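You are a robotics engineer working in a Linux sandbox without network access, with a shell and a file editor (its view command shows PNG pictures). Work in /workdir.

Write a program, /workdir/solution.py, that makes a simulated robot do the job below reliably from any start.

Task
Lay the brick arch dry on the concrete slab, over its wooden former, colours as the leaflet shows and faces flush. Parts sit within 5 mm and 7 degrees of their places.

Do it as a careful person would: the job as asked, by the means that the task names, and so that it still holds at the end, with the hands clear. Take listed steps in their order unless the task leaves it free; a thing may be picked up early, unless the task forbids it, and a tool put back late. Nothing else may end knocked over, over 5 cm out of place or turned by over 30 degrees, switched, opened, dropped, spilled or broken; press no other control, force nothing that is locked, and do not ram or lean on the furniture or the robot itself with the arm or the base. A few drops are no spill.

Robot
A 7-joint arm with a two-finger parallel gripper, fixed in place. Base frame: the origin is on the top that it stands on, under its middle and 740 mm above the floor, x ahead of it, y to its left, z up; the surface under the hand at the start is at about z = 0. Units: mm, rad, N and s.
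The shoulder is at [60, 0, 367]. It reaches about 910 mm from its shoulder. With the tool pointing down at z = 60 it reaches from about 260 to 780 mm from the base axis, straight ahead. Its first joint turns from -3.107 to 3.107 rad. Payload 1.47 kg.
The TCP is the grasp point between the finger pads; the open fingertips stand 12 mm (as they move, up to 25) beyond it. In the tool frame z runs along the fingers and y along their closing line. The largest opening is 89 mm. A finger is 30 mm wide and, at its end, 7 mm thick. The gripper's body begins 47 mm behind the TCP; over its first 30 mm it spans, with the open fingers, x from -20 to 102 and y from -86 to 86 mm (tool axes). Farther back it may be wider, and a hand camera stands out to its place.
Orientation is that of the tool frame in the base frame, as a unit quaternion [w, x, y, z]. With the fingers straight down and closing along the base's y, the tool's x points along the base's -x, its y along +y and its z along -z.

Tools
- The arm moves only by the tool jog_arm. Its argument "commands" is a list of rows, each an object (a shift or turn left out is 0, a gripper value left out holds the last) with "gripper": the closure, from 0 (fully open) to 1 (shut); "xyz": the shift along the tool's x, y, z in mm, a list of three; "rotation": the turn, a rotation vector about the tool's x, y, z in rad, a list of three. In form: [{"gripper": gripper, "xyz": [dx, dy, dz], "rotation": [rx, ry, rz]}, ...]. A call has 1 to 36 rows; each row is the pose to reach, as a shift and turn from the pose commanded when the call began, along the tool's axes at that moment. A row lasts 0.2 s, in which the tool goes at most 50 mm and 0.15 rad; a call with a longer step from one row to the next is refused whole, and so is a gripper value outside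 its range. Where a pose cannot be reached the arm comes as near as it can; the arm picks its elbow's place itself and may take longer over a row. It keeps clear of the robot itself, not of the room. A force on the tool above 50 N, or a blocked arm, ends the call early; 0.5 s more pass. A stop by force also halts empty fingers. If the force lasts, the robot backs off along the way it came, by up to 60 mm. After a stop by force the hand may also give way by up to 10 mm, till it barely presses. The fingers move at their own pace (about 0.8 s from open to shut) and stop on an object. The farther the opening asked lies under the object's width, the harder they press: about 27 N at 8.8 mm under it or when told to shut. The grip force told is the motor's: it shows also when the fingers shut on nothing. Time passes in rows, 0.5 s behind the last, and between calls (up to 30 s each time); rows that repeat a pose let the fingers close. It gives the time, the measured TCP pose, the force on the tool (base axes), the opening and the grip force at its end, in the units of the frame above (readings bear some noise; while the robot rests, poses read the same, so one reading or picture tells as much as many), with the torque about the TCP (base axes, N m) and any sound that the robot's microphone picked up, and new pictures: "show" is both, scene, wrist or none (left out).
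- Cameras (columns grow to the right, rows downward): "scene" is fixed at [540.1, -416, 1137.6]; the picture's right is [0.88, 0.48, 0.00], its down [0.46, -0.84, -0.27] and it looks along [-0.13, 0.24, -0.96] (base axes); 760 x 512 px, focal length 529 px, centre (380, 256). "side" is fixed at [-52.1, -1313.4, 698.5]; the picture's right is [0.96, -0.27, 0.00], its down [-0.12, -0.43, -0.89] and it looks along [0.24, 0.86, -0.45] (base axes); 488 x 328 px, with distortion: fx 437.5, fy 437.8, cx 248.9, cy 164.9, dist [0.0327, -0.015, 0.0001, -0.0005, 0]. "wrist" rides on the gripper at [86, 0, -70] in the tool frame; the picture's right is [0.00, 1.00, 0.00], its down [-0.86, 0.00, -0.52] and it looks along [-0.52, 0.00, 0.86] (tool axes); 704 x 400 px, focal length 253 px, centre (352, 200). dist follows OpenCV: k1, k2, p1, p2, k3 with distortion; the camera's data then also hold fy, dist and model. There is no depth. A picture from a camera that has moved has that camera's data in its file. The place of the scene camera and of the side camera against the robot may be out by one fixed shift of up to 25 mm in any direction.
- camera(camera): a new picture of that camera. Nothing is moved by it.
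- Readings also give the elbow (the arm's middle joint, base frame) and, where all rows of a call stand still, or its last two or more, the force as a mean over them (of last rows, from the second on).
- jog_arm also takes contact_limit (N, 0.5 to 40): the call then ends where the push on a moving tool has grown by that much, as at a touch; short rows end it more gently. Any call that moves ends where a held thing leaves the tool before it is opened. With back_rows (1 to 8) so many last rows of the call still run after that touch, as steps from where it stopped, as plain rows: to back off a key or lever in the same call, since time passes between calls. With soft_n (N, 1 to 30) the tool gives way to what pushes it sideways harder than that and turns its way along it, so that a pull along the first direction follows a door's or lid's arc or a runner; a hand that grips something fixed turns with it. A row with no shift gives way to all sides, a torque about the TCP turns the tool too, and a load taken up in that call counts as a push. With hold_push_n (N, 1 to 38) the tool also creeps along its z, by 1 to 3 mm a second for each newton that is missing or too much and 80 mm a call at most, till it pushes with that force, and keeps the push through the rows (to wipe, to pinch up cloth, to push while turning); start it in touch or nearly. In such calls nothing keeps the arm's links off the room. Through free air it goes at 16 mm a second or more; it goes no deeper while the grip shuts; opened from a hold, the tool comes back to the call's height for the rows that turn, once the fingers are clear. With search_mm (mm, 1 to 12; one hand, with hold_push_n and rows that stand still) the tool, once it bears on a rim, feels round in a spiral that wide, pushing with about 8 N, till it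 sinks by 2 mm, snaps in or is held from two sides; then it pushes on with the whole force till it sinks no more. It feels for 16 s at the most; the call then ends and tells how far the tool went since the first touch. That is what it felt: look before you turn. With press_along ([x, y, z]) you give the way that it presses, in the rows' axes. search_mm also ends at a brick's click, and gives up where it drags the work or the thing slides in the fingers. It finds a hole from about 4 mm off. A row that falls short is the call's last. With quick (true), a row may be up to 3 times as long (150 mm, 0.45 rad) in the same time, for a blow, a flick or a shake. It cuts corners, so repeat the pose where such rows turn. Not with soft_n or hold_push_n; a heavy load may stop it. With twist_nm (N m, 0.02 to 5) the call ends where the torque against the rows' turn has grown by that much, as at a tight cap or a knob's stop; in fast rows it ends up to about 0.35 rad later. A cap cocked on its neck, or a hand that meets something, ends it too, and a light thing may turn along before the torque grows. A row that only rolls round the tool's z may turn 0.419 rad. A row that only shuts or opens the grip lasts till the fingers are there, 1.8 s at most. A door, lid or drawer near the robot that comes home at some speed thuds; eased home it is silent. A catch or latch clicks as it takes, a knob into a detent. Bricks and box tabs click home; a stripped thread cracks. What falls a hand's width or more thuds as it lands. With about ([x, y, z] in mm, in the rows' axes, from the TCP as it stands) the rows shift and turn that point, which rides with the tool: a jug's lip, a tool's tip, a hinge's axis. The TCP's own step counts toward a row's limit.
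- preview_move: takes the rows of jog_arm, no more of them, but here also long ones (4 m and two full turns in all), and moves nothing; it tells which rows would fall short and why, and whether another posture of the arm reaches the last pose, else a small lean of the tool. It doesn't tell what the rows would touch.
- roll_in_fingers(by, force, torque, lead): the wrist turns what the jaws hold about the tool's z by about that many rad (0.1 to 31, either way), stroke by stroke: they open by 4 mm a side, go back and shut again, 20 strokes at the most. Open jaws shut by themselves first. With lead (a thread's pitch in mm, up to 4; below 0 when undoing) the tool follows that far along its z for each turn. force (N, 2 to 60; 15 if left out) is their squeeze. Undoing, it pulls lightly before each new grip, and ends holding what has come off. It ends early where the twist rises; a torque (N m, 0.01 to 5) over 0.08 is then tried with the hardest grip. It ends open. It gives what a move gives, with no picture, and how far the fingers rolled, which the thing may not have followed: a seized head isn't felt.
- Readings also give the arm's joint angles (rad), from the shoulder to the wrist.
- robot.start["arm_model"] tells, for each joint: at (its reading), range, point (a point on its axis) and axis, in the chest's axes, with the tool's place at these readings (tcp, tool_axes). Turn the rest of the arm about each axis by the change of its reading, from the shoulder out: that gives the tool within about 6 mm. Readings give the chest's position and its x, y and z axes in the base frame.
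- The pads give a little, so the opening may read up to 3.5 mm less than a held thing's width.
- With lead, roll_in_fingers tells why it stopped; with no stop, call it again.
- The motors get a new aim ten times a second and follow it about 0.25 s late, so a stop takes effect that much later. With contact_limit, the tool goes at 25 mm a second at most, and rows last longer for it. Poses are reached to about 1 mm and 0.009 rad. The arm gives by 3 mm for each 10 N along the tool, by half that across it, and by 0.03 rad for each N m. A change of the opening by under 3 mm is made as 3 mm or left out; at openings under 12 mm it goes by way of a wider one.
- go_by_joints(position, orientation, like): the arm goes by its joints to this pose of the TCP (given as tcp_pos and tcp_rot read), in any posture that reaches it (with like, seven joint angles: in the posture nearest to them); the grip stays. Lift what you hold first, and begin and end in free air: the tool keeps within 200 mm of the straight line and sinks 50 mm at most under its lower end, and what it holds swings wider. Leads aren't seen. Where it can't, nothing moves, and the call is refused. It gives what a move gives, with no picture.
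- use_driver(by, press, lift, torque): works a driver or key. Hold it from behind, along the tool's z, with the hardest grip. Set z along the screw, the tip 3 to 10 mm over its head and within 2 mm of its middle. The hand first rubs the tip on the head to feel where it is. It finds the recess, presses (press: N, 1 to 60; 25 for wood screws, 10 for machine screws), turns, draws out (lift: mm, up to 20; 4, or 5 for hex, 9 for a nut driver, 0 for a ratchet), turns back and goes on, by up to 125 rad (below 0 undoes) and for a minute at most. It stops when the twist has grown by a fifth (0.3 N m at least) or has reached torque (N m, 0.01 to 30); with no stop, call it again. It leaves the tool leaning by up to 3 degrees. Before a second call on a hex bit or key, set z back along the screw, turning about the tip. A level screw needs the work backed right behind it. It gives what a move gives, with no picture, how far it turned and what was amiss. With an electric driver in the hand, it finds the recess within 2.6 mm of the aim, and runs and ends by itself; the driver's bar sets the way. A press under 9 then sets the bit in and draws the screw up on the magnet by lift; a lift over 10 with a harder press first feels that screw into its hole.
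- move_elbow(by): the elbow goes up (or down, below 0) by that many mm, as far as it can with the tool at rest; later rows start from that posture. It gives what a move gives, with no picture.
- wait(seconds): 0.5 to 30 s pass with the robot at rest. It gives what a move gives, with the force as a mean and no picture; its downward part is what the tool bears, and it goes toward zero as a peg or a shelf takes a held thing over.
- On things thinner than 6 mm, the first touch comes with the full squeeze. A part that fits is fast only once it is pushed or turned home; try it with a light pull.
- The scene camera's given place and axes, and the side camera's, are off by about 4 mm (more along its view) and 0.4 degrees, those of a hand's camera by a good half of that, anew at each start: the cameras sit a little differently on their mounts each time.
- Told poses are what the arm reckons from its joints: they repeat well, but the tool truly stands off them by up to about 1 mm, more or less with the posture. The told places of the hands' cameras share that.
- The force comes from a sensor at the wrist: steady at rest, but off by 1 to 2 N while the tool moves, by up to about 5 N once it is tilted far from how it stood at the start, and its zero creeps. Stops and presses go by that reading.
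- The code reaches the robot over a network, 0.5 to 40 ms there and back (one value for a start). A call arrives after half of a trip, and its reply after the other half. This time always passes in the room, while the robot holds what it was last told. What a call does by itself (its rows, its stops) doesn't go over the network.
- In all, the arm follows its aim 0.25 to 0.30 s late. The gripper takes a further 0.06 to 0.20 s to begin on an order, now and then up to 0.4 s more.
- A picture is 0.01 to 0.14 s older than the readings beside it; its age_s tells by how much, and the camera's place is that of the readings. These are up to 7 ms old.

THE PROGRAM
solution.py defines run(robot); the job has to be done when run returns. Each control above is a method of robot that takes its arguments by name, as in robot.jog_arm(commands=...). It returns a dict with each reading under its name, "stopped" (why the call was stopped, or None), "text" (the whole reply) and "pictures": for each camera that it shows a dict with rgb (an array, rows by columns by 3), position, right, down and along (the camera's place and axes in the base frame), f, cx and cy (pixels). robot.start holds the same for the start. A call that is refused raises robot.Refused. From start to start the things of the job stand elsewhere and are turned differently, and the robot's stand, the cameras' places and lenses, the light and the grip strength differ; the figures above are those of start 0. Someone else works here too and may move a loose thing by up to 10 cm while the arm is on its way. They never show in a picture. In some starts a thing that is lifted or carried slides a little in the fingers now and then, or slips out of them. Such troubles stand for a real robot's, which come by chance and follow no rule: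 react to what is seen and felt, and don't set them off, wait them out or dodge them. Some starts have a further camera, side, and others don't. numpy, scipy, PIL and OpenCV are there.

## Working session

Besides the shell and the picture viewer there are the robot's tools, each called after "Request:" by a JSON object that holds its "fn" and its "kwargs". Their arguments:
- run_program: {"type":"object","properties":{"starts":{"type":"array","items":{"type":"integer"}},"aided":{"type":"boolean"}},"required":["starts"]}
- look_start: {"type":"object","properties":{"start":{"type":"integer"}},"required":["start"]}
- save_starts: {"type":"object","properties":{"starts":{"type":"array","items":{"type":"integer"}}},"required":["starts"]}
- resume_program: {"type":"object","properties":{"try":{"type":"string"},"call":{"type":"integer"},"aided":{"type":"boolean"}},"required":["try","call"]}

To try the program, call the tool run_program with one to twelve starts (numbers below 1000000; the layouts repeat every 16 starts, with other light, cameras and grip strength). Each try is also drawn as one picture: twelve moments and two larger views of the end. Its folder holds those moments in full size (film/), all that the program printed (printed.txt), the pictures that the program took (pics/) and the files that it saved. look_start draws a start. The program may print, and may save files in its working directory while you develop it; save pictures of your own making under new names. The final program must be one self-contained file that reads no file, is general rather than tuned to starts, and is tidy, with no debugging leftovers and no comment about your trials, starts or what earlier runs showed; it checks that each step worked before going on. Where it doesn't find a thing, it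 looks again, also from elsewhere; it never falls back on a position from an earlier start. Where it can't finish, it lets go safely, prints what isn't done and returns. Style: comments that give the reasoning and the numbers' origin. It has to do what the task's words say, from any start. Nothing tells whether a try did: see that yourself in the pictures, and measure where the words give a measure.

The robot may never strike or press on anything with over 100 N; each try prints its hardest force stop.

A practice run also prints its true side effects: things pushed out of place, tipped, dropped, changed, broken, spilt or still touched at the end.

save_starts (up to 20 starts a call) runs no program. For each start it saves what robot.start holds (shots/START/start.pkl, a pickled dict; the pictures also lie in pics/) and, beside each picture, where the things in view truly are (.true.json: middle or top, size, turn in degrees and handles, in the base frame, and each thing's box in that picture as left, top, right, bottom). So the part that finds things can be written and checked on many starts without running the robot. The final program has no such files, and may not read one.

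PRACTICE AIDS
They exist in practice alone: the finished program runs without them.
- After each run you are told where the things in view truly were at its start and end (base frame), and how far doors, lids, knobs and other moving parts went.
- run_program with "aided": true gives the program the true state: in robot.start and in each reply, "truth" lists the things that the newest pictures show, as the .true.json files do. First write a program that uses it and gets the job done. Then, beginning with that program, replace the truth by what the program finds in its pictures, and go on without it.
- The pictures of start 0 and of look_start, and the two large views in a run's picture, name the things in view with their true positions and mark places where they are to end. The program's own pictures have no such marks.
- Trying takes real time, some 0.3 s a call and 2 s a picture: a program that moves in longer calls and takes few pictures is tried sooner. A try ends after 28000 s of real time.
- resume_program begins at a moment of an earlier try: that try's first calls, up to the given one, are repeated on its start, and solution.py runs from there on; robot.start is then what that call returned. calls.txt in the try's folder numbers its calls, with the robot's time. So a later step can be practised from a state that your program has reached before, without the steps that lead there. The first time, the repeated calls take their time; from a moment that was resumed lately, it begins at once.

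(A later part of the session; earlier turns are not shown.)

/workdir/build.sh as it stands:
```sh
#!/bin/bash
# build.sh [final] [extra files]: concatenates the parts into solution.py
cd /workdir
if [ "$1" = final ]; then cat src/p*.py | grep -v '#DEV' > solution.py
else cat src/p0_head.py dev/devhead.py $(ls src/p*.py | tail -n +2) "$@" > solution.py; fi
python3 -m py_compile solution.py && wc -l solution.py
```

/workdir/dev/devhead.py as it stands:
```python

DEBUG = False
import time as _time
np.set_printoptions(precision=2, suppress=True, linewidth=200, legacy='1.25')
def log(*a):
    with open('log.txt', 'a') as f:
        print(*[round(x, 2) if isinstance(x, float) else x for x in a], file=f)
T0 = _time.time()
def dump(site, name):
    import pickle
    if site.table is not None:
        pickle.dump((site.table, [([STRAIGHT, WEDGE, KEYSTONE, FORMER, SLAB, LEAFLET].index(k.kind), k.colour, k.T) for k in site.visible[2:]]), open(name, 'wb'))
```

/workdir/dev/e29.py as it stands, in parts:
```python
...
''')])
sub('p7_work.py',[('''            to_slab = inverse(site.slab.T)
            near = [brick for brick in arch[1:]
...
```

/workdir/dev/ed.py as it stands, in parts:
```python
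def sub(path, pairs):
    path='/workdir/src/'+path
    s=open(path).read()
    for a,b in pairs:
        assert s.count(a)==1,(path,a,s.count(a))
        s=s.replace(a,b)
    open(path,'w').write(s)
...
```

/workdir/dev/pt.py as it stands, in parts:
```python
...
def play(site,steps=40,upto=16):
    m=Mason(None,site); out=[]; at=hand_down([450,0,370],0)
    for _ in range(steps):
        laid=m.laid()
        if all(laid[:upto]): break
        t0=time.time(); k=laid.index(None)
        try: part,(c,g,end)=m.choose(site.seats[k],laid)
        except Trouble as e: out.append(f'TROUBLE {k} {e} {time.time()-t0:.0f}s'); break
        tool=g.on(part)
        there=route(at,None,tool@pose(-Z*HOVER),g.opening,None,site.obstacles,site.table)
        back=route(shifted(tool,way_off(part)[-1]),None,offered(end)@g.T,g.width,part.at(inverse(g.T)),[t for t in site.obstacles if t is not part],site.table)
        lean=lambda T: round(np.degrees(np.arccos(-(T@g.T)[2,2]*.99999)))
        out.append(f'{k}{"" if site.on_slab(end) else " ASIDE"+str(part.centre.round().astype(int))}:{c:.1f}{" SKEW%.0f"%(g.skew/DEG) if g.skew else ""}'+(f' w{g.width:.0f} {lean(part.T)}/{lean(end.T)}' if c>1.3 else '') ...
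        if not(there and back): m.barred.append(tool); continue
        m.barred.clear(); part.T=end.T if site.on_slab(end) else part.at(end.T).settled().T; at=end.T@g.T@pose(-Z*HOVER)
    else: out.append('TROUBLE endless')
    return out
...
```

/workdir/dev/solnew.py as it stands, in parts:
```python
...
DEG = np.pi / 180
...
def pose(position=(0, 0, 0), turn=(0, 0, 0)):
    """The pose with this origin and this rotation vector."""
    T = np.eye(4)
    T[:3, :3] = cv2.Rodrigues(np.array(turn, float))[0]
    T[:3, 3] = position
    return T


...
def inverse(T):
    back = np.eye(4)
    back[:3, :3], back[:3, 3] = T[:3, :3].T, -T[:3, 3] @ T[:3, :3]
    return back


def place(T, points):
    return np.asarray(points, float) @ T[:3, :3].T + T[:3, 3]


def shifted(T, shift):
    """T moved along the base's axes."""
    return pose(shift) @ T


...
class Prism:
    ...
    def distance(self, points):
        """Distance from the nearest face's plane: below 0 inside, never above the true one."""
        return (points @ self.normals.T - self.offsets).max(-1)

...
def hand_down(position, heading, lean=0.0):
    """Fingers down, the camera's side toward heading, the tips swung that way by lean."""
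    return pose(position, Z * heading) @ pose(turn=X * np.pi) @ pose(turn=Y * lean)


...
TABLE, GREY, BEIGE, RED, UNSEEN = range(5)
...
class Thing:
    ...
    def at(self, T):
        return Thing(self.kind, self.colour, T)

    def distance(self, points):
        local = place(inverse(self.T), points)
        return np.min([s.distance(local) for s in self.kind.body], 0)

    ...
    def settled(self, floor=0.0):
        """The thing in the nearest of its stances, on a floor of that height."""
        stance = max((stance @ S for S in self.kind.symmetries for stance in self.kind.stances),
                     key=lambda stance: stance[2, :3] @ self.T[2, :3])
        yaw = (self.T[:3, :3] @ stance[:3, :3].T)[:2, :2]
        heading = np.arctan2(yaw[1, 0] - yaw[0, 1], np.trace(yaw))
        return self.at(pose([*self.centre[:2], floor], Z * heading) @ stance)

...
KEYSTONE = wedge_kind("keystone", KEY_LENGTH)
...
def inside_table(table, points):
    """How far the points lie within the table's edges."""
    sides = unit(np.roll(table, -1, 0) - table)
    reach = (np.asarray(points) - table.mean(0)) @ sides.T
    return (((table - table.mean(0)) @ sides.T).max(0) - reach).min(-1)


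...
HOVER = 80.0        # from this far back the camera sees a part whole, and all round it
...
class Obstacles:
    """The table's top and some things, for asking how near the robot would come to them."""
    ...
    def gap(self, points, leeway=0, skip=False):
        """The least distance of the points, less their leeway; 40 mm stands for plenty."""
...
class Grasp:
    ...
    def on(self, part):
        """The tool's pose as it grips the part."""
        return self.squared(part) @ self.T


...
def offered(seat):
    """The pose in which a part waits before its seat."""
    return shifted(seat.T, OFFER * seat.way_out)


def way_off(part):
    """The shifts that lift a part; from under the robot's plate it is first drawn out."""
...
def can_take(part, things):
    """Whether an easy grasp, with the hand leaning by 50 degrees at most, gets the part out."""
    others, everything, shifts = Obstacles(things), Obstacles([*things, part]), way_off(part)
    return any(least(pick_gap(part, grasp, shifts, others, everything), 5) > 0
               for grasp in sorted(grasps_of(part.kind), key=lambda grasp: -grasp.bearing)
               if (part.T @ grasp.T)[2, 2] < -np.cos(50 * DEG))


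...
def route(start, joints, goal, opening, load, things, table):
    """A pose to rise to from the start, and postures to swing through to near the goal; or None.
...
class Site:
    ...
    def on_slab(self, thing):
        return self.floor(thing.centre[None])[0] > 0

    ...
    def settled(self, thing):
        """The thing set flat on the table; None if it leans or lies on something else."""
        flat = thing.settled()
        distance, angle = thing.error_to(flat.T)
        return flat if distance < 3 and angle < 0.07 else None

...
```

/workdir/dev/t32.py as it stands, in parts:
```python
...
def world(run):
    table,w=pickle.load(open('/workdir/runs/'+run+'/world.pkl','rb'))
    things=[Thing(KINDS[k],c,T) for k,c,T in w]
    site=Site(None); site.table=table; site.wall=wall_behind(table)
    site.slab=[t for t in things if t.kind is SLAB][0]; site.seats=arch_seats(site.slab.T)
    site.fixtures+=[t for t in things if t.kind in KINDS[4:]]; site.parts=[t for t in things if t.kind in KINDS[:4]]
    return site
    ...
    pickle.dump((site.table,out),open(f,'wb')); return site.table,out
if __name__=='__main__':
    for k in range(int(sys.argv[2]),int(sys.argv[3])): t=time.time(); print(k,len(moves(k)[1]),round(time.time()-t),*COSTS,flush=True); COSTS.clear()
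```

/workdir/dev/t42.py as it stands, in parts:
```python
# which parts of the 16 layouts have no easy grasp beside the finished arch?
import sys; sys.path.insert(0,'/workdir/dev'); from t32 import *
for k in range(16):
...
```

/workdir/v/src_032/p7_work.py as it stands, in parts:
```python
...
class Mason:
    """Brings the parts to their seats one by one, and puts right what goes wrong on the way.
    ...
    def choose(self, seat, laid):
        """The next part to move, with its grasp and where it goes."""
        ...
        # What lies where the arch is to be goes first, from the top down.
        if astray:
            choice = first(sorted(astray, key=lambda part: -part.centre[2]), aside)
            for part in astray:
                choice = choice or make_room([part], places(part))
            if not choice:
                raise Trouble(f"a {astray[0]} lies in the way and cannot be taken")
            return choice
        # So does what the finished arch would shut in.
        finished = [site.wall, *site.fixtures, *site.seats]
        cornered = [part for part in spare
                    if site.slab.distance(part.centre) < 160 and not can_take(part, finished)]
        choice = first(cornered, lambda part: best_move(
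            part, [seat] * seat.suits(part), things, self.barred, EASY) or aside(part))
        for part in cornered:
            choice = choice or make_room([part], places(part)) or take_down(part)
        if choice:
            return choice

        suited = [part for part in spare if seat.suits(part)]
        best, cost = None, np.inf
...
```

```bash
cd /workdir && python3 - <<'E'
import sys; sys.path.insert(0,'dev')
from ed import *
sub('p7_work.py',[("""        # So does what the finished arch would shut in.
""","""        # So does what the finished arch would shut in; far out, it may bar the forearm's way.
"""),("""        cornered = [part for part in spare
                    if site.slab.distance(part.centre) < 160 and not can_take(part, finished)]
""","""        cornered = [part for part in spare if not can_take(part, finished)]
""")])
E
cp dev/solnew.py dev/sol32.py; ./build.sh >/dev/null; cp solution.py dev/solnew.py; cp v/final_032.py solution.py
cat > dev/t43.py <<'E'
# far parts at late stages: is the arch finished?  usage: t43.py module seed count [case]
import sys; sys.path.insert(0,'/workdir/dev'); from t32 import *
def play(site,steps=24):
    m=Mason(None,site); out=[]; at=hand_down([450,0,370],0)
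    for _ in range(steps):
        laid=m.laid()
        if all(laid): break
        t0=time.time(); k=laid.index(None)
        try: part,(c,g,end)=m.choose(site.seats[k],laid)
        except Trouble as e: out.append(f'TROUBLE {k} {time.time()-t0:.0f}s'); break
        tool=g.on(part)
        there=route(at,None,tool@pose(-Z*HOVER),g.opening,None,site.obstacles,site.table)
        back=route(shifted(tool,way_off(part)[-1]),None,offered(end)@g.T,g.width,part.at(inverse(g.T)),[t for t in site.obstacles if t is not part],site.table)
        lean=lambda T: round(np.degrees(np.arccos(-(T@g.T)[2,2]*.99999)))
        out.append(f'{k}{"" if site.on_slab(end) else " DOWN" if site.on_slab(part) else " ASIDE"}:{c:.1f}{" SKEW%.0f"%(g.skew/DEG) if g.skew else ""}'+(f' w{g.width:.0f} {lean(part.T)}/{lean(end.T)}' if c>1.6 else '')+(f' {time.time()-t0:.0f}s' if time.time()-t0>8 else '')+('' if there and back else f' NOROUTE{bool(there)}{bool(back)}'))
        if not(there and back): m.barred.append(tool); continue
        m.barred.clear(); part.T=end.T if site.on_slab(end) else part.at(end.T).settled().T; at=end.T@g.T@pose(-Z*HOVER)
    else: out.append('TROUBLE endless')
    return out
def case(seed):
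    rng=np.random.default_rng(seed)
    if seed==0:
        site=world(RUNS[3]); site.parts=[Thing(s.kind,s.colour,s.T) for s in site.seats[:-1]]
        st=KEYSTONE.stances[1]; up=st[:3,2]; T=pose([0,0,0],Z*(np.arctan2(.83,.56)-np.arctan2(up[1],up[0])))@st
        site.parts.append(Thing(KEYSTONE,GREY,shifted(T,np.array([845,168,0])-T[:3,3]*[1,1,0]))); return site,'1411'
    while True:
        k=int(rng.integers(16)); site=world(RUNS[k]); n=int(rng.integers(14,16))
        site.parts=[Thing(s.kind,s.colour,s.T) for s in site.seats[:n]]
        for j,s in enumerate(site.seats[n:]):
            for _ in range(300):
                r,b=(rng.uniform(740,830) if j==0 else rng.uniform(400,600)),rng.uniform(-1.9,1.9); p=np.array([60+r*np.cos(b),r*np.sin(b),0]); i=int(rng.choice([0,1,1,3])) if j==0 else 0
                t=Thing(s.kind,s.colour,pose(p,Z*rng.uniform(0,6.3))@s.kind.stances[i])
                if inside_table(site.table,p[None])[0]>45 and Obstacles(site.obstacles,table=False).gap(place(t.T,t.kind.skin))>(5 if j==0 else 39): break
            else: break
            site.parts.append(t)
            if j==0: what=f'L{k} {t} st{i} r{r:.0f} b{b:.1f}'
        else: return site,what
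if __name__=='__main__':
    for seed in range(int(sys.argv[2]),int(sys.argv[3])):
        site,what=case(seed); t=time.time(); print(seed,what,' | '.join(play(site)),round(time.time()-t),flush=True)
E
timeout 560 python3 dev/t43.py solnew 0 20 > v/o1.txt 2>&1 & timeout 560 python3 dev/t43.py solnew 20 40 > v/o2.txt 2>&1; wait; cat v/o1.txt v/o2.txt
```

```text
0 1411 15 DOWN:0.4 10s | 14 DOWN:0.5 9s | 12 DOWN:0.6 8s | 10 ASIDE:1.9 w84 41/41 | 10:0.6 | 12:0.5 | 14:0.4 | 15 ASIDE:2.5 w50 10/70 | 15:0.3 34
1 L7 grey keystone st3 r778 b1.2 15 ASIDE:2.9 w48 30/60 | 15:0.3 3
2 L13 red wedge brick st1 r765 b0.6 14 ASIDE:1.5 | 14:1.0 | 15:0.4 3
3 L12 red wedge brick st3 r761 b1.1 14 ASIDE:3.0 w66 50/41 | 14:1.1 | 15:0.2 3
4 L11 grey keystone st0 r774 b1.1 15 ASIDE:0.7 | 15:0.3 3
5 L10 grey keystone st1 r745 b0.2 15 ASIDE:0.8 | 15 ASIDE:1.6 | 15:0.3 6
6 L7 grey keystone st3 r750 b1.4 15 ASIDE:2.4 w84 30/61 10s | 15 ASIDE:1.6 | 15:0.3 15
7 L15 grey keystone st0 r757 b0.7 15 ASIDE:0.9 | 15:0.3 2
8 L11 red wedge brick st1 r798 b1.6 14 ASIDE:2.1 SKEW16 w50 30/30 | 14:1.1 | 15:0.4 3
9 L6 grey keystone st1 r741 b1.3 15 ASIDE:0.8 | 15 ASIDE:1.6 | 15:0.3 6
10 L12 grey keystone st1 r759 b1.2 15 ASIDE:1.0 | 15 ASIDE:1.6 w50 30/50 | 15:0.3 5
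11 L2 red wedge brick st1 r761 b1.1 14 ASIDE:2.0 w66 22/22 | 14:1.1 | 15:0.2 4
12 L9 red wedge brick st3 r760 b1.1 14 ASIDE:3.1 w66 50/41 | 14:1.1 | 15:0.4 6
13 L14 grey keystone st3 r817 b1.2 15 ASIDE:3.5 SKEW8 w84 50/50 | 15 ASIDE:2.8 w48 30/60 8s | 15:0.3 13
14 L2 grey keystone st3 r789 b1.0 15 ASIDE:0.9 | 15 ASIDE:2.3 w84 30/61 15s | 15 ASIDE:2.3 w50 10/70 | 15:0.3 20
15 L14 grey keystone st3 r790 b1.7 TROUBLE 15 16s 16
16 L8 grey keystone st0 r744 b1.1 15:0.4 0
17 L11 grey keystone st3 r763 b1.4 15 ASIDE:3.0 w53 30/60 | 15:0.3 3
18 L14 red wedge brick st1 r822 b1.5 TROUBLE 14 22s 22
19 L9 red wedge brick st0 r805 b1.1 14:2.3 w50 60/40 | 15:0.2 2
20 L14 red wedge brick st3 r813 b1.2 14 ASIDE:3.0 w52 50/40 | 14:0.4 | 15:0.2 5
21 L4 grey keystone st3 r826 b0.7 15 ASIDE:1.8 w84 40/40 | 15 ASIDE:5.0 SKEW-24 w49 20/70 9s | 15:0.3 11
22 L12 red wedge brick st1 r749 b1.0 14:1.1 | 15:0.4 1
23 L0 grey keystone st1 r775 b0.2 15 ASIDE:1.7 w50 30/50 | 15:0.3 5
24 L6 red wedge brick st1 r773 b1.0 14 ASIDE:2.0 w66 22/22 | 14:1.1 | 15:0.3 6
25 L8 red wedge brick st3 r772 b1.1 14 ASIDE:3.0 w66 50/41 | 14:1.1 | 15:0.3 3
26 L13 red wedge brick st1 r789 b0.5 14 ASIDE:1.9 w50 30/30 | 14:1.0 | 15:0.4 5
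27 L0 grey keystone st1 r781 b0.6 15 ASIDE:1.0 | 15 ASIDE:1.6 | 15:0.3 6
28 L10 grey keystone st1 r760 b0.4 15 ASIDE:1.4 | 15 ASIDE:2.5 w50 10/70 | 15:0.3 6
29 L14 red wedge brick st3 r828 b1.4 14 ASIDE:2.4 SKEW8 w66 40/40 | 14 ASIDE:3.0 w66 50/41 | 14:1.1 | 15:0.2 6
30 L1 red wedge brick st0 r748 b1.8 TROUBLE 14 18s 18
31 L8 grey keystone st1 r802 b1.3 15 ASIDE:1.4 | 15 ASIDE:1.6 | 15:0.3 11
32 L14 red wedge brick st1 r794 b1.6 TROUBLE 14 16s 16
33 L14 red wedge brick st1 r791 b1.6 TROUBLE 14 17s 17
34 L1 red wedge brick st1 r741 b1.4 14:1.2 | 15:0.2 1
35 L1 red wedge brick st3 r789 b1.2 14 ASIDE:3.1 w66 50/41 | 14:1.1 | 15:0.3 3
36 L6 red wedge brick st1 r760 b1.2 14 ASIDE:2.2 w66 22/22 | 14:1.1 | 15:0.3 8
37 L2 grey keystone st3 r791 b1.0 15 ASIDE:1.7 w50 30/30 14s | 15 ASIDE:3.4 w51 20/70 12s | 15:0.3 26
38 L3 red wedge brick st0 r811 b0.4 14 ASIDE:1.9 w53 30/30 | 14:0.4 | 15:0.4 7
39 L15 grey keystone st1 r783 b0.2 15 ASIDE:1.0 | 15 ASIDE:2.1 w50 20/60 | 15:0.3 5
```

```bash
cd /workdir && cat > dev/t44.py <<'E'
import sys; sys.path.insert(0,'/workdir/dev'); from t43 import *
for k in range(int(sys.argv[2]),16,2):
    t=time.time(); out=play(world(RUNS[k]),40); print(k,len(out),[o for o in out if ' ' in o],round(time.time()-t),flush=True)
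E
timeout 570 python3 dev/t44.py solnew 0 > v/o1.txt 2>&1 & timeout 570 python3 dev/t44.py solnew 1 > v/o2.txt 2>&1; wait; sort -n v/o1.txt v/o2.txt
```

```text
0 16 ['1:1.6 w50 10/10'] 22
1 16 [] 21
2 17 ['12 ASIDE:1.5'] 23
3 18 ['6 ASIDE:1.5', '15 ASIDE:1.1'] 33
4 18 ['0:2.0 w44 70/0', '2 ASIDE:1.9 w57 20/20', '6:1.9 w50 10/10', '14 ASIDE:1.6 w66 10/10'] 28
5 18 ['11:1.9 w50 30/10', '12 ASIDE:1.9 w53 20/20', '14 ASIDE:1.7 w53 20/20'] 32
6 16 [] 15
7 20 ['0 ASIDE:0.9', '0 ASIDE:1.8 SKEW-8 w68 0/0', '0 ASIDE:2.3 SKEW-8 w57 20/20', '6 ASIDE:0.2'] 31
8 19 ['0 ASIDE:1.1', '0 ASIDE:3.2 SKEW-16 w50 40/40', '14 ASIDE:2.2 w52 40/40'] 31
9 16 [] 15
10 17 ['14 ASIDE:1.4'] 21
11 17 ['15 ASIDE:0.9'] 24
12 17 ['12 ASIDE:0.4'] 16
13 18 ['0 ASIDE:0.8', '6 ASIDE:3.1 SKEW8 w68 30/30'] 27
14 18 ['4 ASIDE:1.8 w68 0/0', '6 ASIDE:2.1 w68 0/0'] 28
15 17 ['14 ASIDE:1.2'] 18
```

```bash
cd /workdir && cat > dev/t45.py <<'E'
import sys; sys.path.insert(0,'/workdir/dev'); from t43 import *
for k in map(int,sys.argv[2:]):
    t=time.time(); out=play(world(RUNS[k]),40); print(sys.argv[1],k,len(out),[o for o in out if ' ' in o],round(time.time()-t),flush=True)
E
python3 dev/t45.py sol32 4 7 8 > v/o1.txt & python3 dev/t45.py sol32 13 3 5 > v/o2.txt; wait; cat v/o1.txt v/o2.txt
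```

```text
sol32 4 17 ['0:2.0 w44 70/0', '6:1.9 w50 10/10', '15 ASIDE:2.1 w57 20/20'] 25
sol32 7 19 ['0 ASIDE:0.9', '0 ASIDE:1.8 SKEW-8 w68 0/0', '4 ASIDE:2.1 SKEW-8 w57 20/20'] 29
sol32 8 19 ['0 ASIDE:1.1', '4 ASIDE:4.0 SKEW-8 w50 50/50 13s', '14 ASIDE:2.2 w52 40/40'] 34
sol32 13 18 ['0 ASIDE:0.8', '6 ASIDE:3.1 SKEW8 w68 30/30'] 29
sol32 3 18 ['6 ASIDE:1.5', '15 ASIDE:1.1'] 31
sol32 5 18 ['11:1.9 w50 30/10', '12 ASIDE:1.9 w53 20/20', '14 ASIDE:1.7 w53 20/20'] 25
```

```bash
cd /workdir && ./build.sh final; awk 'length>100' solution.py; python3 dev/unused.py; cp solution.py v/final_035.py; rm -rf v/src_035; cp -r src v/src_035
```

```text
2269 solution.py
unused def run
```

Request:
{"fn": "run_program", "kwargs": {"starts": [1411,1420,1421,1422,1423,1424,1427,1428,1429,1431,1432,1434]}}

```text
start 1411: the program ran to its end; ended at 680 s after 496 calls; force stops 0; side effects: none; picture: runs/035_start1411/film.png
truly, at the start (base frame, mm): wooden former middle [163.0, -195.0, 87.0], turned 40.0 degrees; red straight brick middle [445.0, -152.0, 15.0], turned -48.0 degrees; red straight brick middle [509.0, -49.0, 15.0], turned -141.0 degrees; beige straight brick middle [433.0, -270.0, 15.0], turned 156.0 degrees; beige straight brick middle [650.0, 54.0, 15.0], turned 151.0 degrees; red straight brick middle [298.0, -279.0, 15.0], turned -135.0 degrees; red straight brick middle [615.0, -103.0, 15.0], turned 47.0 degrees; beige wedge brick middle [258.0, -204.0, 20.0], turned 43.0 degrees; beige wedge brick middle [564.0, 215.0, 20.0], turned 78.0 degrees; red wedge brick middle [201.0, -329.0, 20.0], turned 30.0 degrees; red wedge brick middle [674.0, 260.0, 20.0], turned 37.0 degrees; beige wedge brick middle [280.0, -409.0, 33.0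], turned -19.0 degrees; beige wedge brick middle [797.0, 203.0, 33.0], turned 48.0 degrees; red wedge brick middle [330.0, 119.0, 33.0], turned -55.0 degrees; red wedge brick middle [384.0, 195.0, 33.0], turned 142.0 degrees; grey keystone middle [793.0, 87.0, 42.0], turned -114.0 degrees
truly, at the end (base frame, mm): wooden former middle [435.0, 4.0, 109.0], turned -135.0 degrees; red straight brick middle [349.0, -82.0, 37.0], turned -135.0 degrees; red straight brick middle [521.0, 91.0, 97.0], turned 45.0 degrees; beige straight brick middle [349.0, -82.0, 67.0], turned -135.0 degrees; beige straight brick middle [520.0, 90.0, 67.0], turned -135.0 degrees; red straight brick middle [348.0, -82.0, 97.0], turned 45.0 degrees; red straight brick middle [521.0, 91.0, 37.0], turned 45.0 degrees; beige wedge brick middle [353.0, -79.0, 132.0], turned 45.0 degrees; beige wedge brick middle [519.0, 87.0, 132.0], turned 45.0 degrees; red wedge brick middle [362.0, -67.0, 170.0], turned 45.0 degrees; red wedge brick middle [508.0, 77.0, 170.0], turned 45.0 degrees; beige wedge brick middle [381.0, -50.0, 202.0], turned -135.0 degrees; beige wedge brick middle [489.0, 59.0, 202.0], turned 45.0 degrees; red wedge brick middle [405.0, -24.0, 222.0], turned -135.0 degrees; red wedge brick middle [465.0, 34.0, 222.0], turned 45.0 degrees; grey keystone middle [437.0, 6.0, 239.0], turned 45.0 degrees
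The red straight brick is no longer where it was on the table.
The arch is laid.

start 1420: the program ran to its end; ended at 698 s after 536 calls; force stops 0; side effects: none; picture: runs/035_start1420/film.png
truly, at the start (base frame, mm): wooden former middle [163.0, -233.0, 87.0], turned -75.0 degrees; red straight brick middle [485.0, 44.0, 15.0], turned 78.0 degrees; red straight brick middle [469.0, 186.0, 15.0], turned -139.0 degrees; beige straight brick middle [487.0, -88.0, 15.0], turned -95.0 degrees; beige straight brick middle [439.0, 391.0, 15.0], turned 115.0 degrees; red straight brick middle [432.0, -337.0, 15.0], turned -98.0 degrees; red straight brick middle [491.0, 572.0, 15.0], turned -82.0 degrees; beige wedge brick middle [361.0, -177.0, 20.0], turned 101.0 degrees; beige wedge brick middle [268.0, 338.0, 20.0], turned 87.0 degrees; red wedge brick middle [282.0, -288.0, 20.0], turned 63.0 degrees; red wedge brick middle [354.0, 496.0, 20.0], turned 91.0 degrees; beige wedge brick middle [486.0, -195.0, 33.0], turned 40.0 degrees; beige wedge brick middle [331.0, 650.0, 33.0], turned 30.0 degrees; red wedge brick middle [172.0, 512.0, 33.0], turned -166.0 degrees; red wedge brick middle [202.0, 651.0, 33.0], turned -123.0 degrees; grey keystone middle [186.0, 379.0, 42.0], turned -27.0 degrees
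truly, at the end (base frame, mm): wooden former middle [305.0, 111.0, 109.0], turned 90.0 degrees; red straight brick middle [306.0, -10.0, 37.0], turned 90.0 degrees; red straight brick middle [306.0, 231.0, 37.0], turned -90.0 degrees; beige straight brick middle [306.0, -12.0, 67.0], turned 90.0 degrees; beige straight brick middle [306.0, 232.0, 67.0], turned 90.0 degrees; red straight brick middle [306.0, -12.0, 97.0], turned 90.0 degrees; red straight brick middle [306.0, 231.0, 97.0], turned 90.0 degrees; beige wedge brick middle [306.0, 227.0, 132.0], turned -90.0 degrees; beige wedge brick middle [307.0, 34.0, 202.0], turned -90.0 degrees; red wedge brick middle [306.0, 8.0, 170.0], turned 90.0 degrees; red wedge brick middle [306.0, 213.0, 171.0], turned 90.0 degrees; beige wedge brick middle [306.0, -7.0, 132.0], turned -90.0 degrees; beige wedge brick middle [307.0, 187.0, 202.0], turned 90.0 degrees; red wedge brick middle [306.0, 151.0, 223.0], turned 89.0 degrees; red wedge brick middle [307.0, 69.0, 222.0], turned 90.0 degrees; grey keystone middle [306.0, 110.0, 239.0], turned -90.0 degrees
The arch is laid.

start 1421: the program ran to its end; ended at 756 s after 557 calls; force stops 0; side effects: none; picture: runs/035_start1421/film.png
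truly, at the start (base frame, mm): wooden former middle [390.0, -156.0, 87.0], turned -139.0 degrees; red straight brick middle [514.0, -156.0, 15.0], turned 127.0 degrees; red straight brick middle [412.0, 162.0, 15.0], turned 94.0 degrees; beige straight brick middle [448.0, -244.0, 15.0], turned 176.0 degrees; beige straight brick middle [613.0, -31.0, 15.0], turned 88.0 degrees; red straight brick middle [101.0, -417.0, 15.0], turned 127.0 degrees; red straight brick middle [762.0, 407.0, 15.0], turned -73.0 degrees; beige wedge brick middle [210.0, -113.0, 20.0], turned 69.0 degrees; beige wedge brick middle [641.0, 95.0, 20.0], turned 66.0 degrees; red wedge brick middle [146.0, -263.0, 20.0], turned 61.0 degrees; red wedge brick middle [705.0, 331.0, 20.0], turned 43.0 degrees; beige wedge brick middle [307.0, -340.0, 33.0], turned 79.0 degrees; beige wedge brick middle [503.0, 210.0, 33.0], turned 89.0 degrees; red wedge brick middle [533.0, 310.0, 33.0], turned 118.0 degrees; red wedge brick middle [670.0, 212.0, 33.0], turned -80.0 degrees; grey keystone middle [775.0, 199.0, 42.0], turned -136.0 degrees
truly, at the end (base frame, mm): wooden former middle [436.0, 4.0, 109.0], turned -135.0 degrees; red straight brick middle [350.0, -83.0, 37.0], turned 45.0 degrees; red straight brick middle [350.0, -82.0, 97.0], turned 45.0 degrees; beige straight brick middle [349.0, -83.0, 67.0], turned -135.0 degrees; beige straight brick middle [521.0, 89.0, 67.0], turned 45.0 degrees; red straight brick middle [521.0, 89.0, 37.0], turned -135.0 degrees; red straight brick middle [521.0, 89.0, 97.0], turned 45.0 degrees; beige wedge brick middle [353.0, -80.0, 132.0], turned 45.0 degrees; beige wedge brick middle [518.0, 86.0, 132.0], turned 45.0 degrees; red wedge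 brick middle [364.0, -69.0, 170.0], turned 45.0 degrees; red wedge brick middle [508.0, 76.0, 171.0], turned 45.0 degrees; beige wedge brick middle [382.0, -51.0, 202.0], turned -135.0 degrees; beige wedge brick middle [489.0, 58.0, 202.0], turned -135.0 degrees; red wedge brick middle [465.0, 33.0, 223.0], turned -135.0 degrees; red wedge brick middle [407.0, -26.0, 222.0], turned -135.0 degrees; grey keystone middle [435.0, 2.0, 239.0], turned 45.0 degrees
The arch is laid.

start 1422: the program ran to its end; ended at 764 s after 555 calls; force stops 0; side effects: none; picture: runs/035_start1422/film.png
truly, at the start (base frame, mm): wooden former middle [411.0, -91.0, 87.0], turned -89.0 degrees; red straight brick middle [491.0, 260.0, 15.0], turned 152.0 degrees; red straight brick middle [164.0, 251.0, 15.0], turned 170.0 degrees; beige straight brick middle [401.0, 96.0, 15.0], turned 98.0 degrees; beige straight brick middle [490.0, 140.0, 15.0], turned -63.0 degrees; red straight brick middle [463.0, -287.0, 15.0], turned 62.0 degrees; red straight brick middle [474.0, 370.0, 15.0], turned -19.0 degrees; beige wedge brick middle [263.0, -17.0, 20.0], turned 59.0 degrees; beige wedge brick middle [383.0, 433.0, 20.0], turned 73.0 degrees; red wedge brick middle [234.0, -209.0, 20.0], turned 58.0 degrees; red wedge brick middle [406.0, 618.0, 20.0], turned 89.0 degrees; beige wedge brick middle [500.0, -113.0, 33.0], turned 111.0 degrees; beige wedge brick middle [476.0, 502.0, 33.0], turned 30.0 degrees; red wedge brick middle [138.0, 344.0, 33.0], turned 21.0 degrees; red wedge brick middle [276.0, 496.0, 33.0], turned 102.0 degrees; grey keystone middle [168.0, 713.0, 42.0], turned 143.0 degrees
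truly, at the end (base frame, mm): wooden former middle [305.0, 210.0, 109.0], turned -90.0 degrees; red straight brick middle [305.0, 332.0, 97.0], turned 90.0 degrees; red straight brick middle [305.0, 88.0, 97.0], turned -90.0 degrees; beige straight brick middle [305.0, 89.0, 67.0], turned 90.0 degrees; beige straight brick middle [305.0, 331.0, 67.0], turned 90.0 degrees; red straight brick middle [305.0, 89.0, 37.0], turned 90.0 degrees; red straight brick middle [306.0, 331.0, 37.0], turned 90.0 degrees; beige wedge brick middle [305.0, 93.0, 132.0], turned 90.0 degrees; beige wedge brick middle [305.0, 327.0, 132.0], turned 91.0 degrees; red wedge brick middle [306.0, 108.0, 170.0], turned 90.0 degrees; red wedge brick middle [305.0, 313.0, 171.0], turned 90.0 degrees; beige wedge brick middle [306.0, 134.0, 202.0], turned -90.0 degrees; beige wedge brick middle [305.0, 287.0, 202.0], turned 90.0 degrees; red wedge brick middle [305.0, 252.0, 222.0], turned 90.0 degrees; red wedge brick middle [305.0, 169.0, 222.0], turned 90.0 degrees; grey keystone middle [306.0, 211.0, 239.0], turned 90.0 degrees
A grasp has come to nothing.
The beige straight brick is no longer where it was on the table.
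The arch is laid.

start 1423: the program ran to its end; ended at 823 s after 611 calls; force stops 0; side effects: none; picture: runs/035_start1423/film.png
truly, at the start (base frame, mm): wooden former middle [150.0, -479.0, 87.0], turned 26.0 degrees; red straight brick middle [405.0, -174.0, 15.0], turned -78.0 degrees; red straight brick middle [528.0, -161.0, 15.0], turned -82.0 degrees; beige straight brick middle [310.0, -303.0, 15.0], turned -56.0 degrees; beige straight brick middle [611.0, -32.0, 15.0], turned -2.0 degrees; red straight brick middle [273.0, -391.0, 15.0], turned 28.0 degrees; red straight brick middle [664.0, 58.0, 15.0], turned -47.0 degrees; beige wedge brick middle [136.0, -236.0, 20.0], turned 74.0 degrees; beige wedge brick middle [571.0, 128.0, 20.0], turned 27.0 degrees; red wedge brick middle [118.0, -369.0, 20.0], turned 45.0 degrees; red wedge brick middle [714.0, 170.0, 20.0], turned 73.0 degrees; beige wedge brick middle [-57.0, -287.0, 33.0], turned -75.0 degrees; beige wedge brick middle [716.0, -14.0, 33.0], turned -41.0 degrees; red wedge brick middle [474.0, 233.0, 33.0], turned -98.0 degrees; red wedge brick middle [804.0, 145.0, 33.0], turned 47.0 degrees; grey keystone middle [616.0, 270.0, 42.0], turned 10.0 degrees
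truly, at the end (base frame, mm): wooden former middle [364.0, -67.0, 109.0], turned -135.0 degrees; red straight brick middle [279.0, -152.0, 37.0], turned -135.0 degrees; red straight brick middle [451.0, 19.0, 37.0], turned 45.0 degrees; beige straight brick middle [278.0, -152.0, 67.0], turned -135.0 degrees; beige straight brick middle [451.0, 19.0, 67.0], turned 45.0 degrees; red straight brick middle [279.0, -153.0, 97.0], turned -135.0 degrees; red straight brick middle [451.0, 20.0, 97.0], turned -135.0 degrees; beige wedge brick middle [281.0, -149.0, 132.0], turned 45.0 degrees; beige wedge brick middle [448.0, 17.0, 132.0], turned 45.0 degrees; red wedge brick middle [292.0, -140.0, 171.0], turned 45.0 degrees; red wedge brick middle [335.0, -96.0, 223.0], turned -135.0 degrees; beige wedge brick middle [418.0, -13.0, 201.0], turned 45.0 degrees; beige wedge brick middle [310.0, -121.0, 202.0], turned -135.0 degrees; red wedge brick middle [436.0, 6.0, 170.0], turned 45.0 degrees; red wedge brick middle [394.0, -38.0, 222.0], turned 45.0 degrees; grey keystone middle [366.0, -66.0, 239.0], turned 45.0 degrees
The red straight brick has slipped out of the fingers.
The beige wedge brick has slipped out of the fingers.
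The beige wedge brick has slipped out of the fingers.
The arch is laid.

start 1424: the program ran to its end; ended at 639 s after 474 calls; force stops 0; side effects: none; picture: runs/035_start1424/film.png
truly, at the start (base frame, mm): wooden former middle [22.0, -223.0, 87.0], turned 28.0 degrees; red straight brick middle [421.0, -181.0, 15.0], turned 173.0 degrees; red straight brick middle [549.0, -134.0, 15.0], turned -86.0 degrees; beige straight brick middle [252.0, -405.0, 15.0], turned -64.0 degrees; beige straight brick middle [625.0, -41.0, 15.0], turned 117.0 degrees; red straight brick middle [145.0, -539.0, 15.0], turned 143.0 degrees; red straight brick middle [689.0, 100.0, 15.0], turned 25.0 degrees; beige wedge brick middle [286.0, -284.0, 20.0], turned 14.0 degrees; beige wedge brick middle [585.0, 115.0, 20.0], turned 42.0 degrees; red wedge brick middle [171.0, -319.0, 20.0], turned 50.0 degrees; red wedge brick middle [644.0, 210.0, 20.0], turned 34.0 degrees; beige wedge brick middle [-45.0, -370.0, 33.0], turned -78.0 degrees; beige wedge brick middle [586.0, 306.0, 33.0], turned 108.0 degrees; red wedge brick middle [339.0, 93.0, 33.0], turned 160.0 degrees; red wedge brick middle [408.0, 173.0, 33.0], turned -48.0 degrees; grey keystone middle [512.0, 153.0, 42.0], turned 148.0 degrees
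truly, at the end (base frame, mm): wooden former middle [365.0, -67.0, 109.0], turned -135.0 degrees; red straight brick middle [281.0, -153.0, 37.0], turned 45.0 degrees; red straight brick middle [450.0, 20.0, 37.0], turned 45.0 degrees; beige straight brick middle [278.0, -153.0, 67.0], turned -135.0 degrees; beige straight brick middle [450.0, 19.0, 67.0], turned 45.0 degrees; red straight brick middle [279.0, -152.0, 97.0], turned 45.0 degrees; red straight brick middle [451.0, 19.0, 97.0], turned 45.0 degrees; beige wedge brick middle [282.0, -150.0, 132.0], turned 45.0 degrees; beige wedge brick middle [447.0, 15.0, 132.0], turned 45.0 degrees; red wedge brick middle [293.0, -140.0, 170.0], turned 45.0 degrees; red wedge brick middle [437.0, 6.0, 171.0], turned 45.0 degrees; beige wedge brick middle [311.0, -122.0, 202.0], turned -135.0 degrees; beige wedge brick middle [418.0, -13.0, 202.0], turned -135.0 degrees; red wedge brick middle [394.0, -38.0, 223.0], turned 45.0 degrees; red wedge brick middle [335.0, -96.0, 222.0], turned 45.0 degrees; grey keystone middle [365.0, -68.0, 239.0], turned -135.0 degrees
The arch is laid.

start 1427: the program ran to its end; ended at 788 s after 565 calls; force stops 0; side effects: none; picture: runs/035_start1427/film.png
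truly, at the start (base frame, mm): wooden former middle [163.0, -195.0, 87.0], turned 40.0 degrees; red straight brick middle [445.0, -152.0, 15.0], turned -48.0 degrees; red straight brick middle [509.0, -49.0, 15.0], turned -141.0 degrees; beige straight brick middle [433.0, -270.0, 15.0], turned 156.0 degrees; beige straight brick middle [650.0, 54.0, 15.0], turned 151.0 degrees; red straight brick middle [298.0, -279.0, 15.0], turned -135.0 degrees; red straight brick middle [615.0, -103.0, 15.0], turned 47.0 degrees; beige wedge brick middle [258.0, -204.0, 20.0], turned 43.0 degrees; beige wedge brick middle [564.0, 215.0, 20.0], turned 78.0 degrees; red wedge brick middle [201.0, -329.0, 20.0], turned 30.0 degrees; red wedge brick middle [674.0, 260.0, 20.0], turned 37.0 degrees; beige wedge brick middle [280.0, -409.0, 33.0], turned -19.0 degrees; beige wedge brick middle [797.0, 203.0, 33.0], turned 48.0 degrees; red wedge brick middle [330.0, 119.0, 33.0], turned -55.0 degrees; red wedge brick middle [384.0, 195.0, 33.0], turned 142.0 degrees; grey keystone middle [793.0, 87.0, 42.0], turned -114.0 degrees
truly, at the end (base frame, mm): wooden former middle [435.0, 4.0, 109.0], turned 45.0 degrees; red straight brick middle [349.0, -83.0, 37.0], turned -135.0 degrees; red straight brick middle [348.0, -83.0, 97.0], turned -135.0 degrees; beige straight brick middle [349.0, -83.0, 67.0], turned 45.0 degrees; beige straight brick middle [521.0, 89.0, 67.0], turned -135.0 degrees; red straight brick middle [521.0, 90.0, 97.0], turned -135.0 degrees; red straight brick middle [519.0, 89.0, 37.0], turned 45.0 degrees; beige wedge brick middle [351.0, -78.0, 132.0], turned 45.0 degrees; beige wedge brick middle [517.0, 87.0, 132.0], turned 45.0 degrees; red wedge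 brick middle [362.0, -68.0, 170.0], turned 45.0 degrees; red wedge brick middle [507.0, 77.0, 171.0], turned 45.0 degrees; beige wedge brick middle [489.0, 58.0, 202.0], turned -135.0 degrees; beige wedge brick middle [381.0, -50.0, 202.0], turned 45.0 degrees; red wedge brick middle [464.0, 33.0, 223.0], turned -135.0 degrees; red wedge brick middle [407.0, -27.0, 222.0], turned -135.0 degrees; grey keystone middle [435.0, 2.0, 239.0], turned -135.0 degrees
The red wedge brick has slipped out of the fingers.
The beige wedge brick has slipped out of the fingers.
The beige wedge brick has slipped out of the fingers.
The arch is laid.

start 1428: the program ran to its end; ended at 728 s after 524 calls; force stops 0; side effects: none; picture: runs/035_start1428/film.png
truly, at the start (base frame, mm): wooden former middle [211.0, -198.0, 50.0], turned 43.0 degrees; red straight brick middle [575.0, -74.0, 15.0], turned 51.0 degrees; red straight brick middle [430.0, -204.0, 15.0], turned 103.0 degrees; beige straight brick middle [312.0, 64.0, 15.0], turned 45.0 degrees; beige straight brick middle [697.0, -11.0, 15.0], turned 131.0 degrees; red straight brick middle [196.0, -366.0, 15.0], turned -148.0 degrees; red straight brick middle [758.0, 70.0, 15.0], turned -2.0 degrees; beige wedge brick middle [304.0, -231.0, 20.0], turned 57.0 degrees; beige wedge brick middle [587.0, 222.0, 20.0], turned 50.0 degrees; red wedge brick middle [143.0, -305.0, 20.0], turned 48.0 degrees; red wedge brick middle [688.0, 334.0, 20.0], turned 60.0 degrees; beige wedge brick middle [260.0, -446.0, 33.0], turned 172.0 degrees; beige wedge brick middle [695.0, 150.0, 33.0], turned 12.0 degrees; red wedge brick middle [529.0, 306.0, 33.0], turned -148.0 degrees; red wedge brick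 middle [318.0, 177.0, 33.0], turned 176.0 degrees; grey keystone middle [696.0, 468.0, 42.0], turned -47.0 degrees
truly, at the end (base frame, mm): wooden former middle [436.0, 3.0, 109.0], turned -135.0 degrees; red straight brick middle [521.0, 89.0, 37.0], turned 46.0 degrees; red straight brick middle [350.0, -82.0, 97.0], turned -135.0 degrees; beige straight brick middle [349.0, -82.0, 67.0], turned -135.0 degrees; beige straight brick middle [521.0, 89.0, 67.0], turned -135.0 degrees; red straight brick middle [520.0, 90.0, 97.0], turned 45.0 degrees; red straight brick middle [348.0, -83.0, 37.0], turned 45.0 degrees; beige wedge brick middle [352.0, -80.0, 132.0], turned 45.0 degrees; beige wedge brick middle [518.0, 86.0, 132.0], turned 45.0 degrees; red wedge brick middle [363.0, -69.0, 170.0], turned 45.0 degrees; red wedge brick middle [464.0, 33.0, 223.0], turned 45.0 degrees; beige wedge brick middle [382.0, -51.0, 202.0], turned 45.0 degrees; beige wedge brick middle [489.0, 58.0, 202.0], turned 45.0 degrees; red wedge brick middle [406.0, -25.0, 223.0], turned -135.0 degrees; red wedge brick middle [508.0, 76.0, 171.0], turned -135.0 degrees; grey keystone middle [436.0, 4.0, 239.0], turned -135.0 degrees
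The arch is laid.

start 1429: the program ran to its end; ended at 2706 s after 1850 calls; force stops 0; side effects: none; picture: runs/035_start1429/film.png
truly, at the start (base frame, mm): wooden former middle [67.0, -205.0, 87.0], turned 38.0 degrees; red straight brick middle [703.0, -6.0, 15.0], turned 172.0 degrees; red straight brick middle [370.0, -282.0, 15.0], turned 53.0 degrees; beige straight brick middle [509.0, -174.0, 15.0], turned -111.0 degrees; beige straight brick middle [593.0, -97.0, 15.0], turned 159.0 degrees; red straight brick middle [278.0, -383.0, 15.0], turned 179.0 degrees; red straight brick middle [351.0, 104.0, 15.0], turned 83.0 degrees; beige wedge brick middle [195.0, -249.0, 20.0], turned 37.0 degrees; beige wedge brick middle [521.0, 124.0, 20.0], turned 15.0 degrees; red wedge brick middle [77.0, -346.0, 20.0], turned 80.0 degrees; red wedge brick middle [608.0, 243.0, 20.0], turned 72.0 degrees; beige wedge brick middle [196.0, -465.0, 33.0], turned 109.0 degrees; beige wedge brick middle [802.0, 172.0, 33.0], turned 89.0 degrees; red wedge brick middle [762.0, 320.0, 33.0], turned 113.0 degrees; red wedge brick middle [682.0, 106.0, 33.0], turned -48.0 degrees; grey keystone middle [566.0, 18.0, 42.0], turned 151.0 degrees
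truly, at the end (base frame, mm): wooden former middle [364.0, -67.0, 109.0], turned 45.0 degrees; red straight brick middle [450.0, 18.0, 97.0], turned -135.0 degrees; red straight brick middle [278.0, -155.0, 37.0], turned 45.0 degrees; beige straight brick middle [278.0, -154.0, 67.0], turned -135.0 degrees; beige straight brick middle [450.0, 18.0, 67.0], turned -135.0 degrees; red straight brick middle [279.0, -152.0, 97.0], turned -135.0 degrees; red straight brick middle [450.0, 19.0, 37.0], turned 45.0 degrees; beige wedge brick middle [448.0, 16.0, 132.0], turned -135.0 degrees; beige wedge brick middle [521.0, 124.0, 20.0], turned 15.0 degrees; red wedge brick middle [138.0, -374.0, 20.0], turned 147.0 degrees; red wedge brick middle [437.0, 4.0, 170.0], turned 45.0 degrees; beige wedge brick middle [281.0, -153.0, 132.0], turned 45.0 degrees; beige wedge brick middle [802.0, 172.0, 33.0], turned 89.0 degrees; red wedge brick middle [762.0, 320.0, 33.0], turned 113.0 degrees; red wedge brick middle [682.0, 106.0, 33.0], turned -48.0 degrees; grey keystone middle [566.0, 18.0, 42.0], turned 151.0 degrees
A grasp has come to nothing.
The red straight brick is no longer where it was on the table.
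The red wedge brick is no longer where it was on the table.
The red wedge brick is no longer where it was on the table.
The red wedge brick is no longer where it was on the table.
The red wedge brick is no longer where it was on the table.
The red wedge brick is no longer where it was on the table.
The red wedge brick is no longer where it was on the table.
The red wedge brick is no longer where it was on the table.
The red wedge brick is no longer where it was on the table.
Stopped: too many attempts have failed.
Not laid: red wedge brick, beige wedge brick, beige wedge brick, red wedge brick, red wedge brick, grey keystone

start 1431: the program ran to its end; ended at 996 s after 734 calls; force stops 0; side effects: none; picture: runs/035_start1431/film.png
truly, at the start (base frame, mm): wooden former middle [194.0, -248.0, 87.0], turned -73.0 degrees; red straight brick middle [204.0, 213.0, 15.0], turned -166.0 degrees; red straight brick middle [103.0, 252.0, 15.0], turned -167.0 degrees; beige straight brick middle [436.0, 147.0, 15.0], turned -103.0 degrees; beige straight brick middle [423.0, 616.0, 15.0], turned 26.0 degrees; red straight brick middle [477.0, -47.0, 15.0], turned 173.0 degrees; red straight brick middle [205.0, 458.0, 15.0], turned -69.0 degrees; beige wedge brick middle [257.0, -60.0, 20.0], turned 106.0 degrees; beige wedge brick middle [435.0, 388.0, 20.0], turned 69.0 degrees; red wedge brick middle [416.0, -200.0, 20.0], turned 94.0 degrees; red wedge brick middle [331.0, 578.0, 20.0], turned 91.0 degrees; beige wedge brick middle [384.0, -76.0, 33.0], turned 106.0 degrees; beige wedge brick middle [354.0, 411.0, 33.0], turned -98.0 degrees; red wedge brick middle [404.0, 490.0, 33.0], turned 86.0 degrees; red wedge brick middle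 [494.0, 498.0, 33.0], turned -111.0 degrees; grey keystone middle [396.0, 713.0, 42.0], turned 2.0 degrees
truly, at the end (base frame, mm): wooden former middle [305.0, 210.0, 109.0], turned -90.0 degrees; red straight brick middle [305.0, 332.0, 37.0], turned 90.0 degrees; red straight brick middle [305.0, 90.0, 97.0], turned 90.0 degrees; beige straight brick middle [305.0, 89.0, 67.0], turned -90.0 degrees; beige straight brick middle [305.0, 332.0, 67.0], turned -90.0 degrees; red straight brick middle [305.0, 90.0, 37.0], turned 90.0 degrees; red straight brick middle [305.0, 332.0, 97.0], turned -90.0 degrees; beige wedge brick middle [306.0, 328.0, 132.0], turned -90.0 degrees; beige wedge brick middle [305.0, 134.0, 202.0], turned 90.0 degrees; red wedge brick middle [305.0, 108.0, 170.0], turned 90.0 degrees; red wedge brick middle [305.0, 169.0, 223.0], turned -90.0 degrees; beige wedge brick middle [304.0, 93.0, 132.0], turned -90.0 degrees; beige wedge brick middle [304.0, 287.0, 201.0], turned 90.0 degrees; red wedge brick middle [305.0, 314.0, 171.0], turned -90.0 degrees; red wedge brick middle [306.0, 252.0, 222.0], turned -90.0 degrees; grey keystone middle [305.0, 210.0, 239.0], turned -90.0 degrees
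The red straight brick has slipped out of the fingers.
A grasp has come to nothing.
The red straight brick is no longer where it was on the table.
The red straight brick has slipped out of the fingers.
The red straight brick has slipped out of the fingers.
The red wedge brick has slipped out of the fingers.
The beige wedge brick has slipped out of the fingers.
The beige wedge brick is no longer where it was on the table.
The beige wedge brick has slipped out of the fingers.
The arch is laid.

start 1432: the program ran to its end; ended at 807 s after 574 calls; force stops 0; side effects: none; picture: runs/035_start1432/film.png
truly, at the start (base frame, mm): wooden former middle [216.0, -206.0, 87.0], turned -92.0 degrees; red straight brick middle [471.0, 183.0, 15.0], turned 99.0 degrees; red straight brick middle [453.0, 332.0, 15.0], turned 78.0 degrees; beige straight brick middle [420.0, 34.0, 15.0], turned 173.0 degrees; beige straight brick middle [506.0, 685.0, 15.0], turned 96.0 degrees; red straight brick middle [452.0, -105.0, 15.0], turned 129.0 degrees; red straight brick middle [210.0, 472.0, 15.0], turned 21.0 degrees; beige wedge brick middle [206.0, 33.0, 20.0], turned 84.0 degrees; beige wedge brick middle [349.0, 489.0, 20.0], turned 54.0 degrees; red wedge brick middle [322.0, -122.0, 20.0], turned 102.0 degrees; red wedge brick middle [373.0, 608.0, 20.0], turned 92.0 degrees; beige wedge brick middle [392.0, 114.0, 33.0], turned 21.0 degrees; beige wedge brick middle [454.0, 502.0, 33.0], turned -123.0 degrees; red wedge brick middle [154.0, 265.0, 33.0], turned 78.0 degrees; red wedge brick middle [412.0, 726.0, 33.0], turned -172.0 degrees; grey keystone middle [213.0, 615.0, 42.0], turned 98.0 degrees
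truly, at the end (base frame, mm): wooden former middle [305.0, 210.0, 109.0], turned -90.0 degrees; red straight brick middle [305.0, 89.0, 37.0], turned -90.0 degrees; red straight brick middle [306.0, 333.0, 37.0], turned -90.0 degrees; beige straight brick middle [305.0, 332.0, 67.0], turned -90.0 degrees; beige straight brick middle [307.0, 89.0, 67.0], turned 90.0 degrees; red straight brick middle [305.0, 89.0, 97.0], turned 90.0 degrees; red straight brick middle [306.0, 332.0, 97.0], turned -90.0 degrees; beige wedge brick middle [305.0, 92.0, 132.0], turned 90.0 degrees; beige wedge brick middle [306.0, 328.0, 132.0], turned 90.0 degrees; red wedge brick middle [306.0, 108.0, 170.0], turned 90.0 degrees; red wedge brick middle [305.0, 314.0, 170.0], turned 90.0 degrees; beige wedge brick middle [306.0, 134.0, 202.0], turned 90.0 degrees; beige wedge brick middle [306.0, 287.0, 201.0], turned -90.0 degrees; red wedge brick middle [306.0, 251.0, 223.0], turned -90.0 degrees; red wedge brick middle [306.0, 170.0, 223.0], turned 90.0 degrees; grey keystone middle [306.0, 210.0, 239.0], turned 90.0 degrees
The grey keystone is no longer where it was on the table.
The red wedge brick is no longer where it was on the table.
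The arch is laid.

start 1434: the program ran to its end; ended at 777 s after 565 calls; force stops 0; side effects: none; picture: runs/035_start1434/film.png
truly, at the start (base frame, mm): wooden former middle [84.0, -223.0, 87.0], turned 38.0 degrees; red straight brick middle [395.0, -181.0, 15.0], turned 108.0 degrees; red straight brick middle [357.0, 86.0, 15.0], turned 131.0 degrees; beige straight brick middle [541.0, -123.0, 15.0], turned 127.0 degrees; beige straight brick middle [350.0, -328.0, 15.0], turned 174.0 degrees; red straight brick middle [199.0, -397.0, 15.0], turned 168.0 degrees; red straight brick middle [668.0, -35.0, 15.0], turned -16.0 degrees; beige wedge brick middle [219.0, -279.0, 20.0], turned 32.0 degrees; beige wedge brick middle [489.0, 197.0, 20.0], turned 61.0 degrees; red wedge brick middle [113.0, -351.0, 20.0], turned 65.0 degrees; red wedge brick middle [722.0, 147.0, 20.0], turned 30.0 degrees; beige wedge brick middle [156.0, -505.0, 33.0], turned 162.0 degrees; beige wedge brick middle [794.0, 96.0, 33.0], turned -171.0 degrees; red wedge brick middle [554.0, 99.0, 33.0], turned -158.0 degrees; red wedge brick middle [567.0, 288.0, 33.0], turned 68.0 degrees; grey keystone middle [710.0, 257.0, 42.0], turned -53.0 degrees
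truly, at the end (base frame, mm): wooden former middle [364.0, -67.0, 109.0], turned -135.0 degrees; red straight brick middle [279.0, -154.0, 37.0], turned 45.0 degrees; red straight brick middle [451.0, 19.0, 37.0], turned 45.0 degrees; beige straight brick middle [451.0, 19.0, 67.0], turned -135.0 degrees; beige straight brick middle [279.0, -153.0, 67.0], turned -135.0 degrees; red straight brick middle [278.0, -153.0, 97.0], turned -135.0 degrees; red straight brick middle [451.0, 19.0, 97.0], turned 45.0 degrees; beige wedge brick middle [282.0, -150.0, 132.0], turned 45.0 degrees; beige wedge brick middle [447.0, 16.0, 132.0], turned 45.0 degrees; red wedge brick middle [292.0, -140.0, 171.0], turned 45.0 degrees; red wedge brick middle [336.0, -97.0, 223.0], turned -135.0 degrees; beige wedge brick middle [310.0, -121.0, 202.0], turned -135.0 degrees; beige wedge brick middle [419.0, -14.0, 202.0], turned -135.0 degrees; red wedge brick middle [437.0, 5.0, 170.0], turned 45.0 degrees; red wedge brick middle [392.0, -39.0, 223.0], turned -135.0 degrees; grey keystone middle [364.0, -68.0, 239.0], turned -135.0 degrees
A grasp has come to nothing.
The beige wedge brick is no longer where it was on the table.
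The arch is laid.
```

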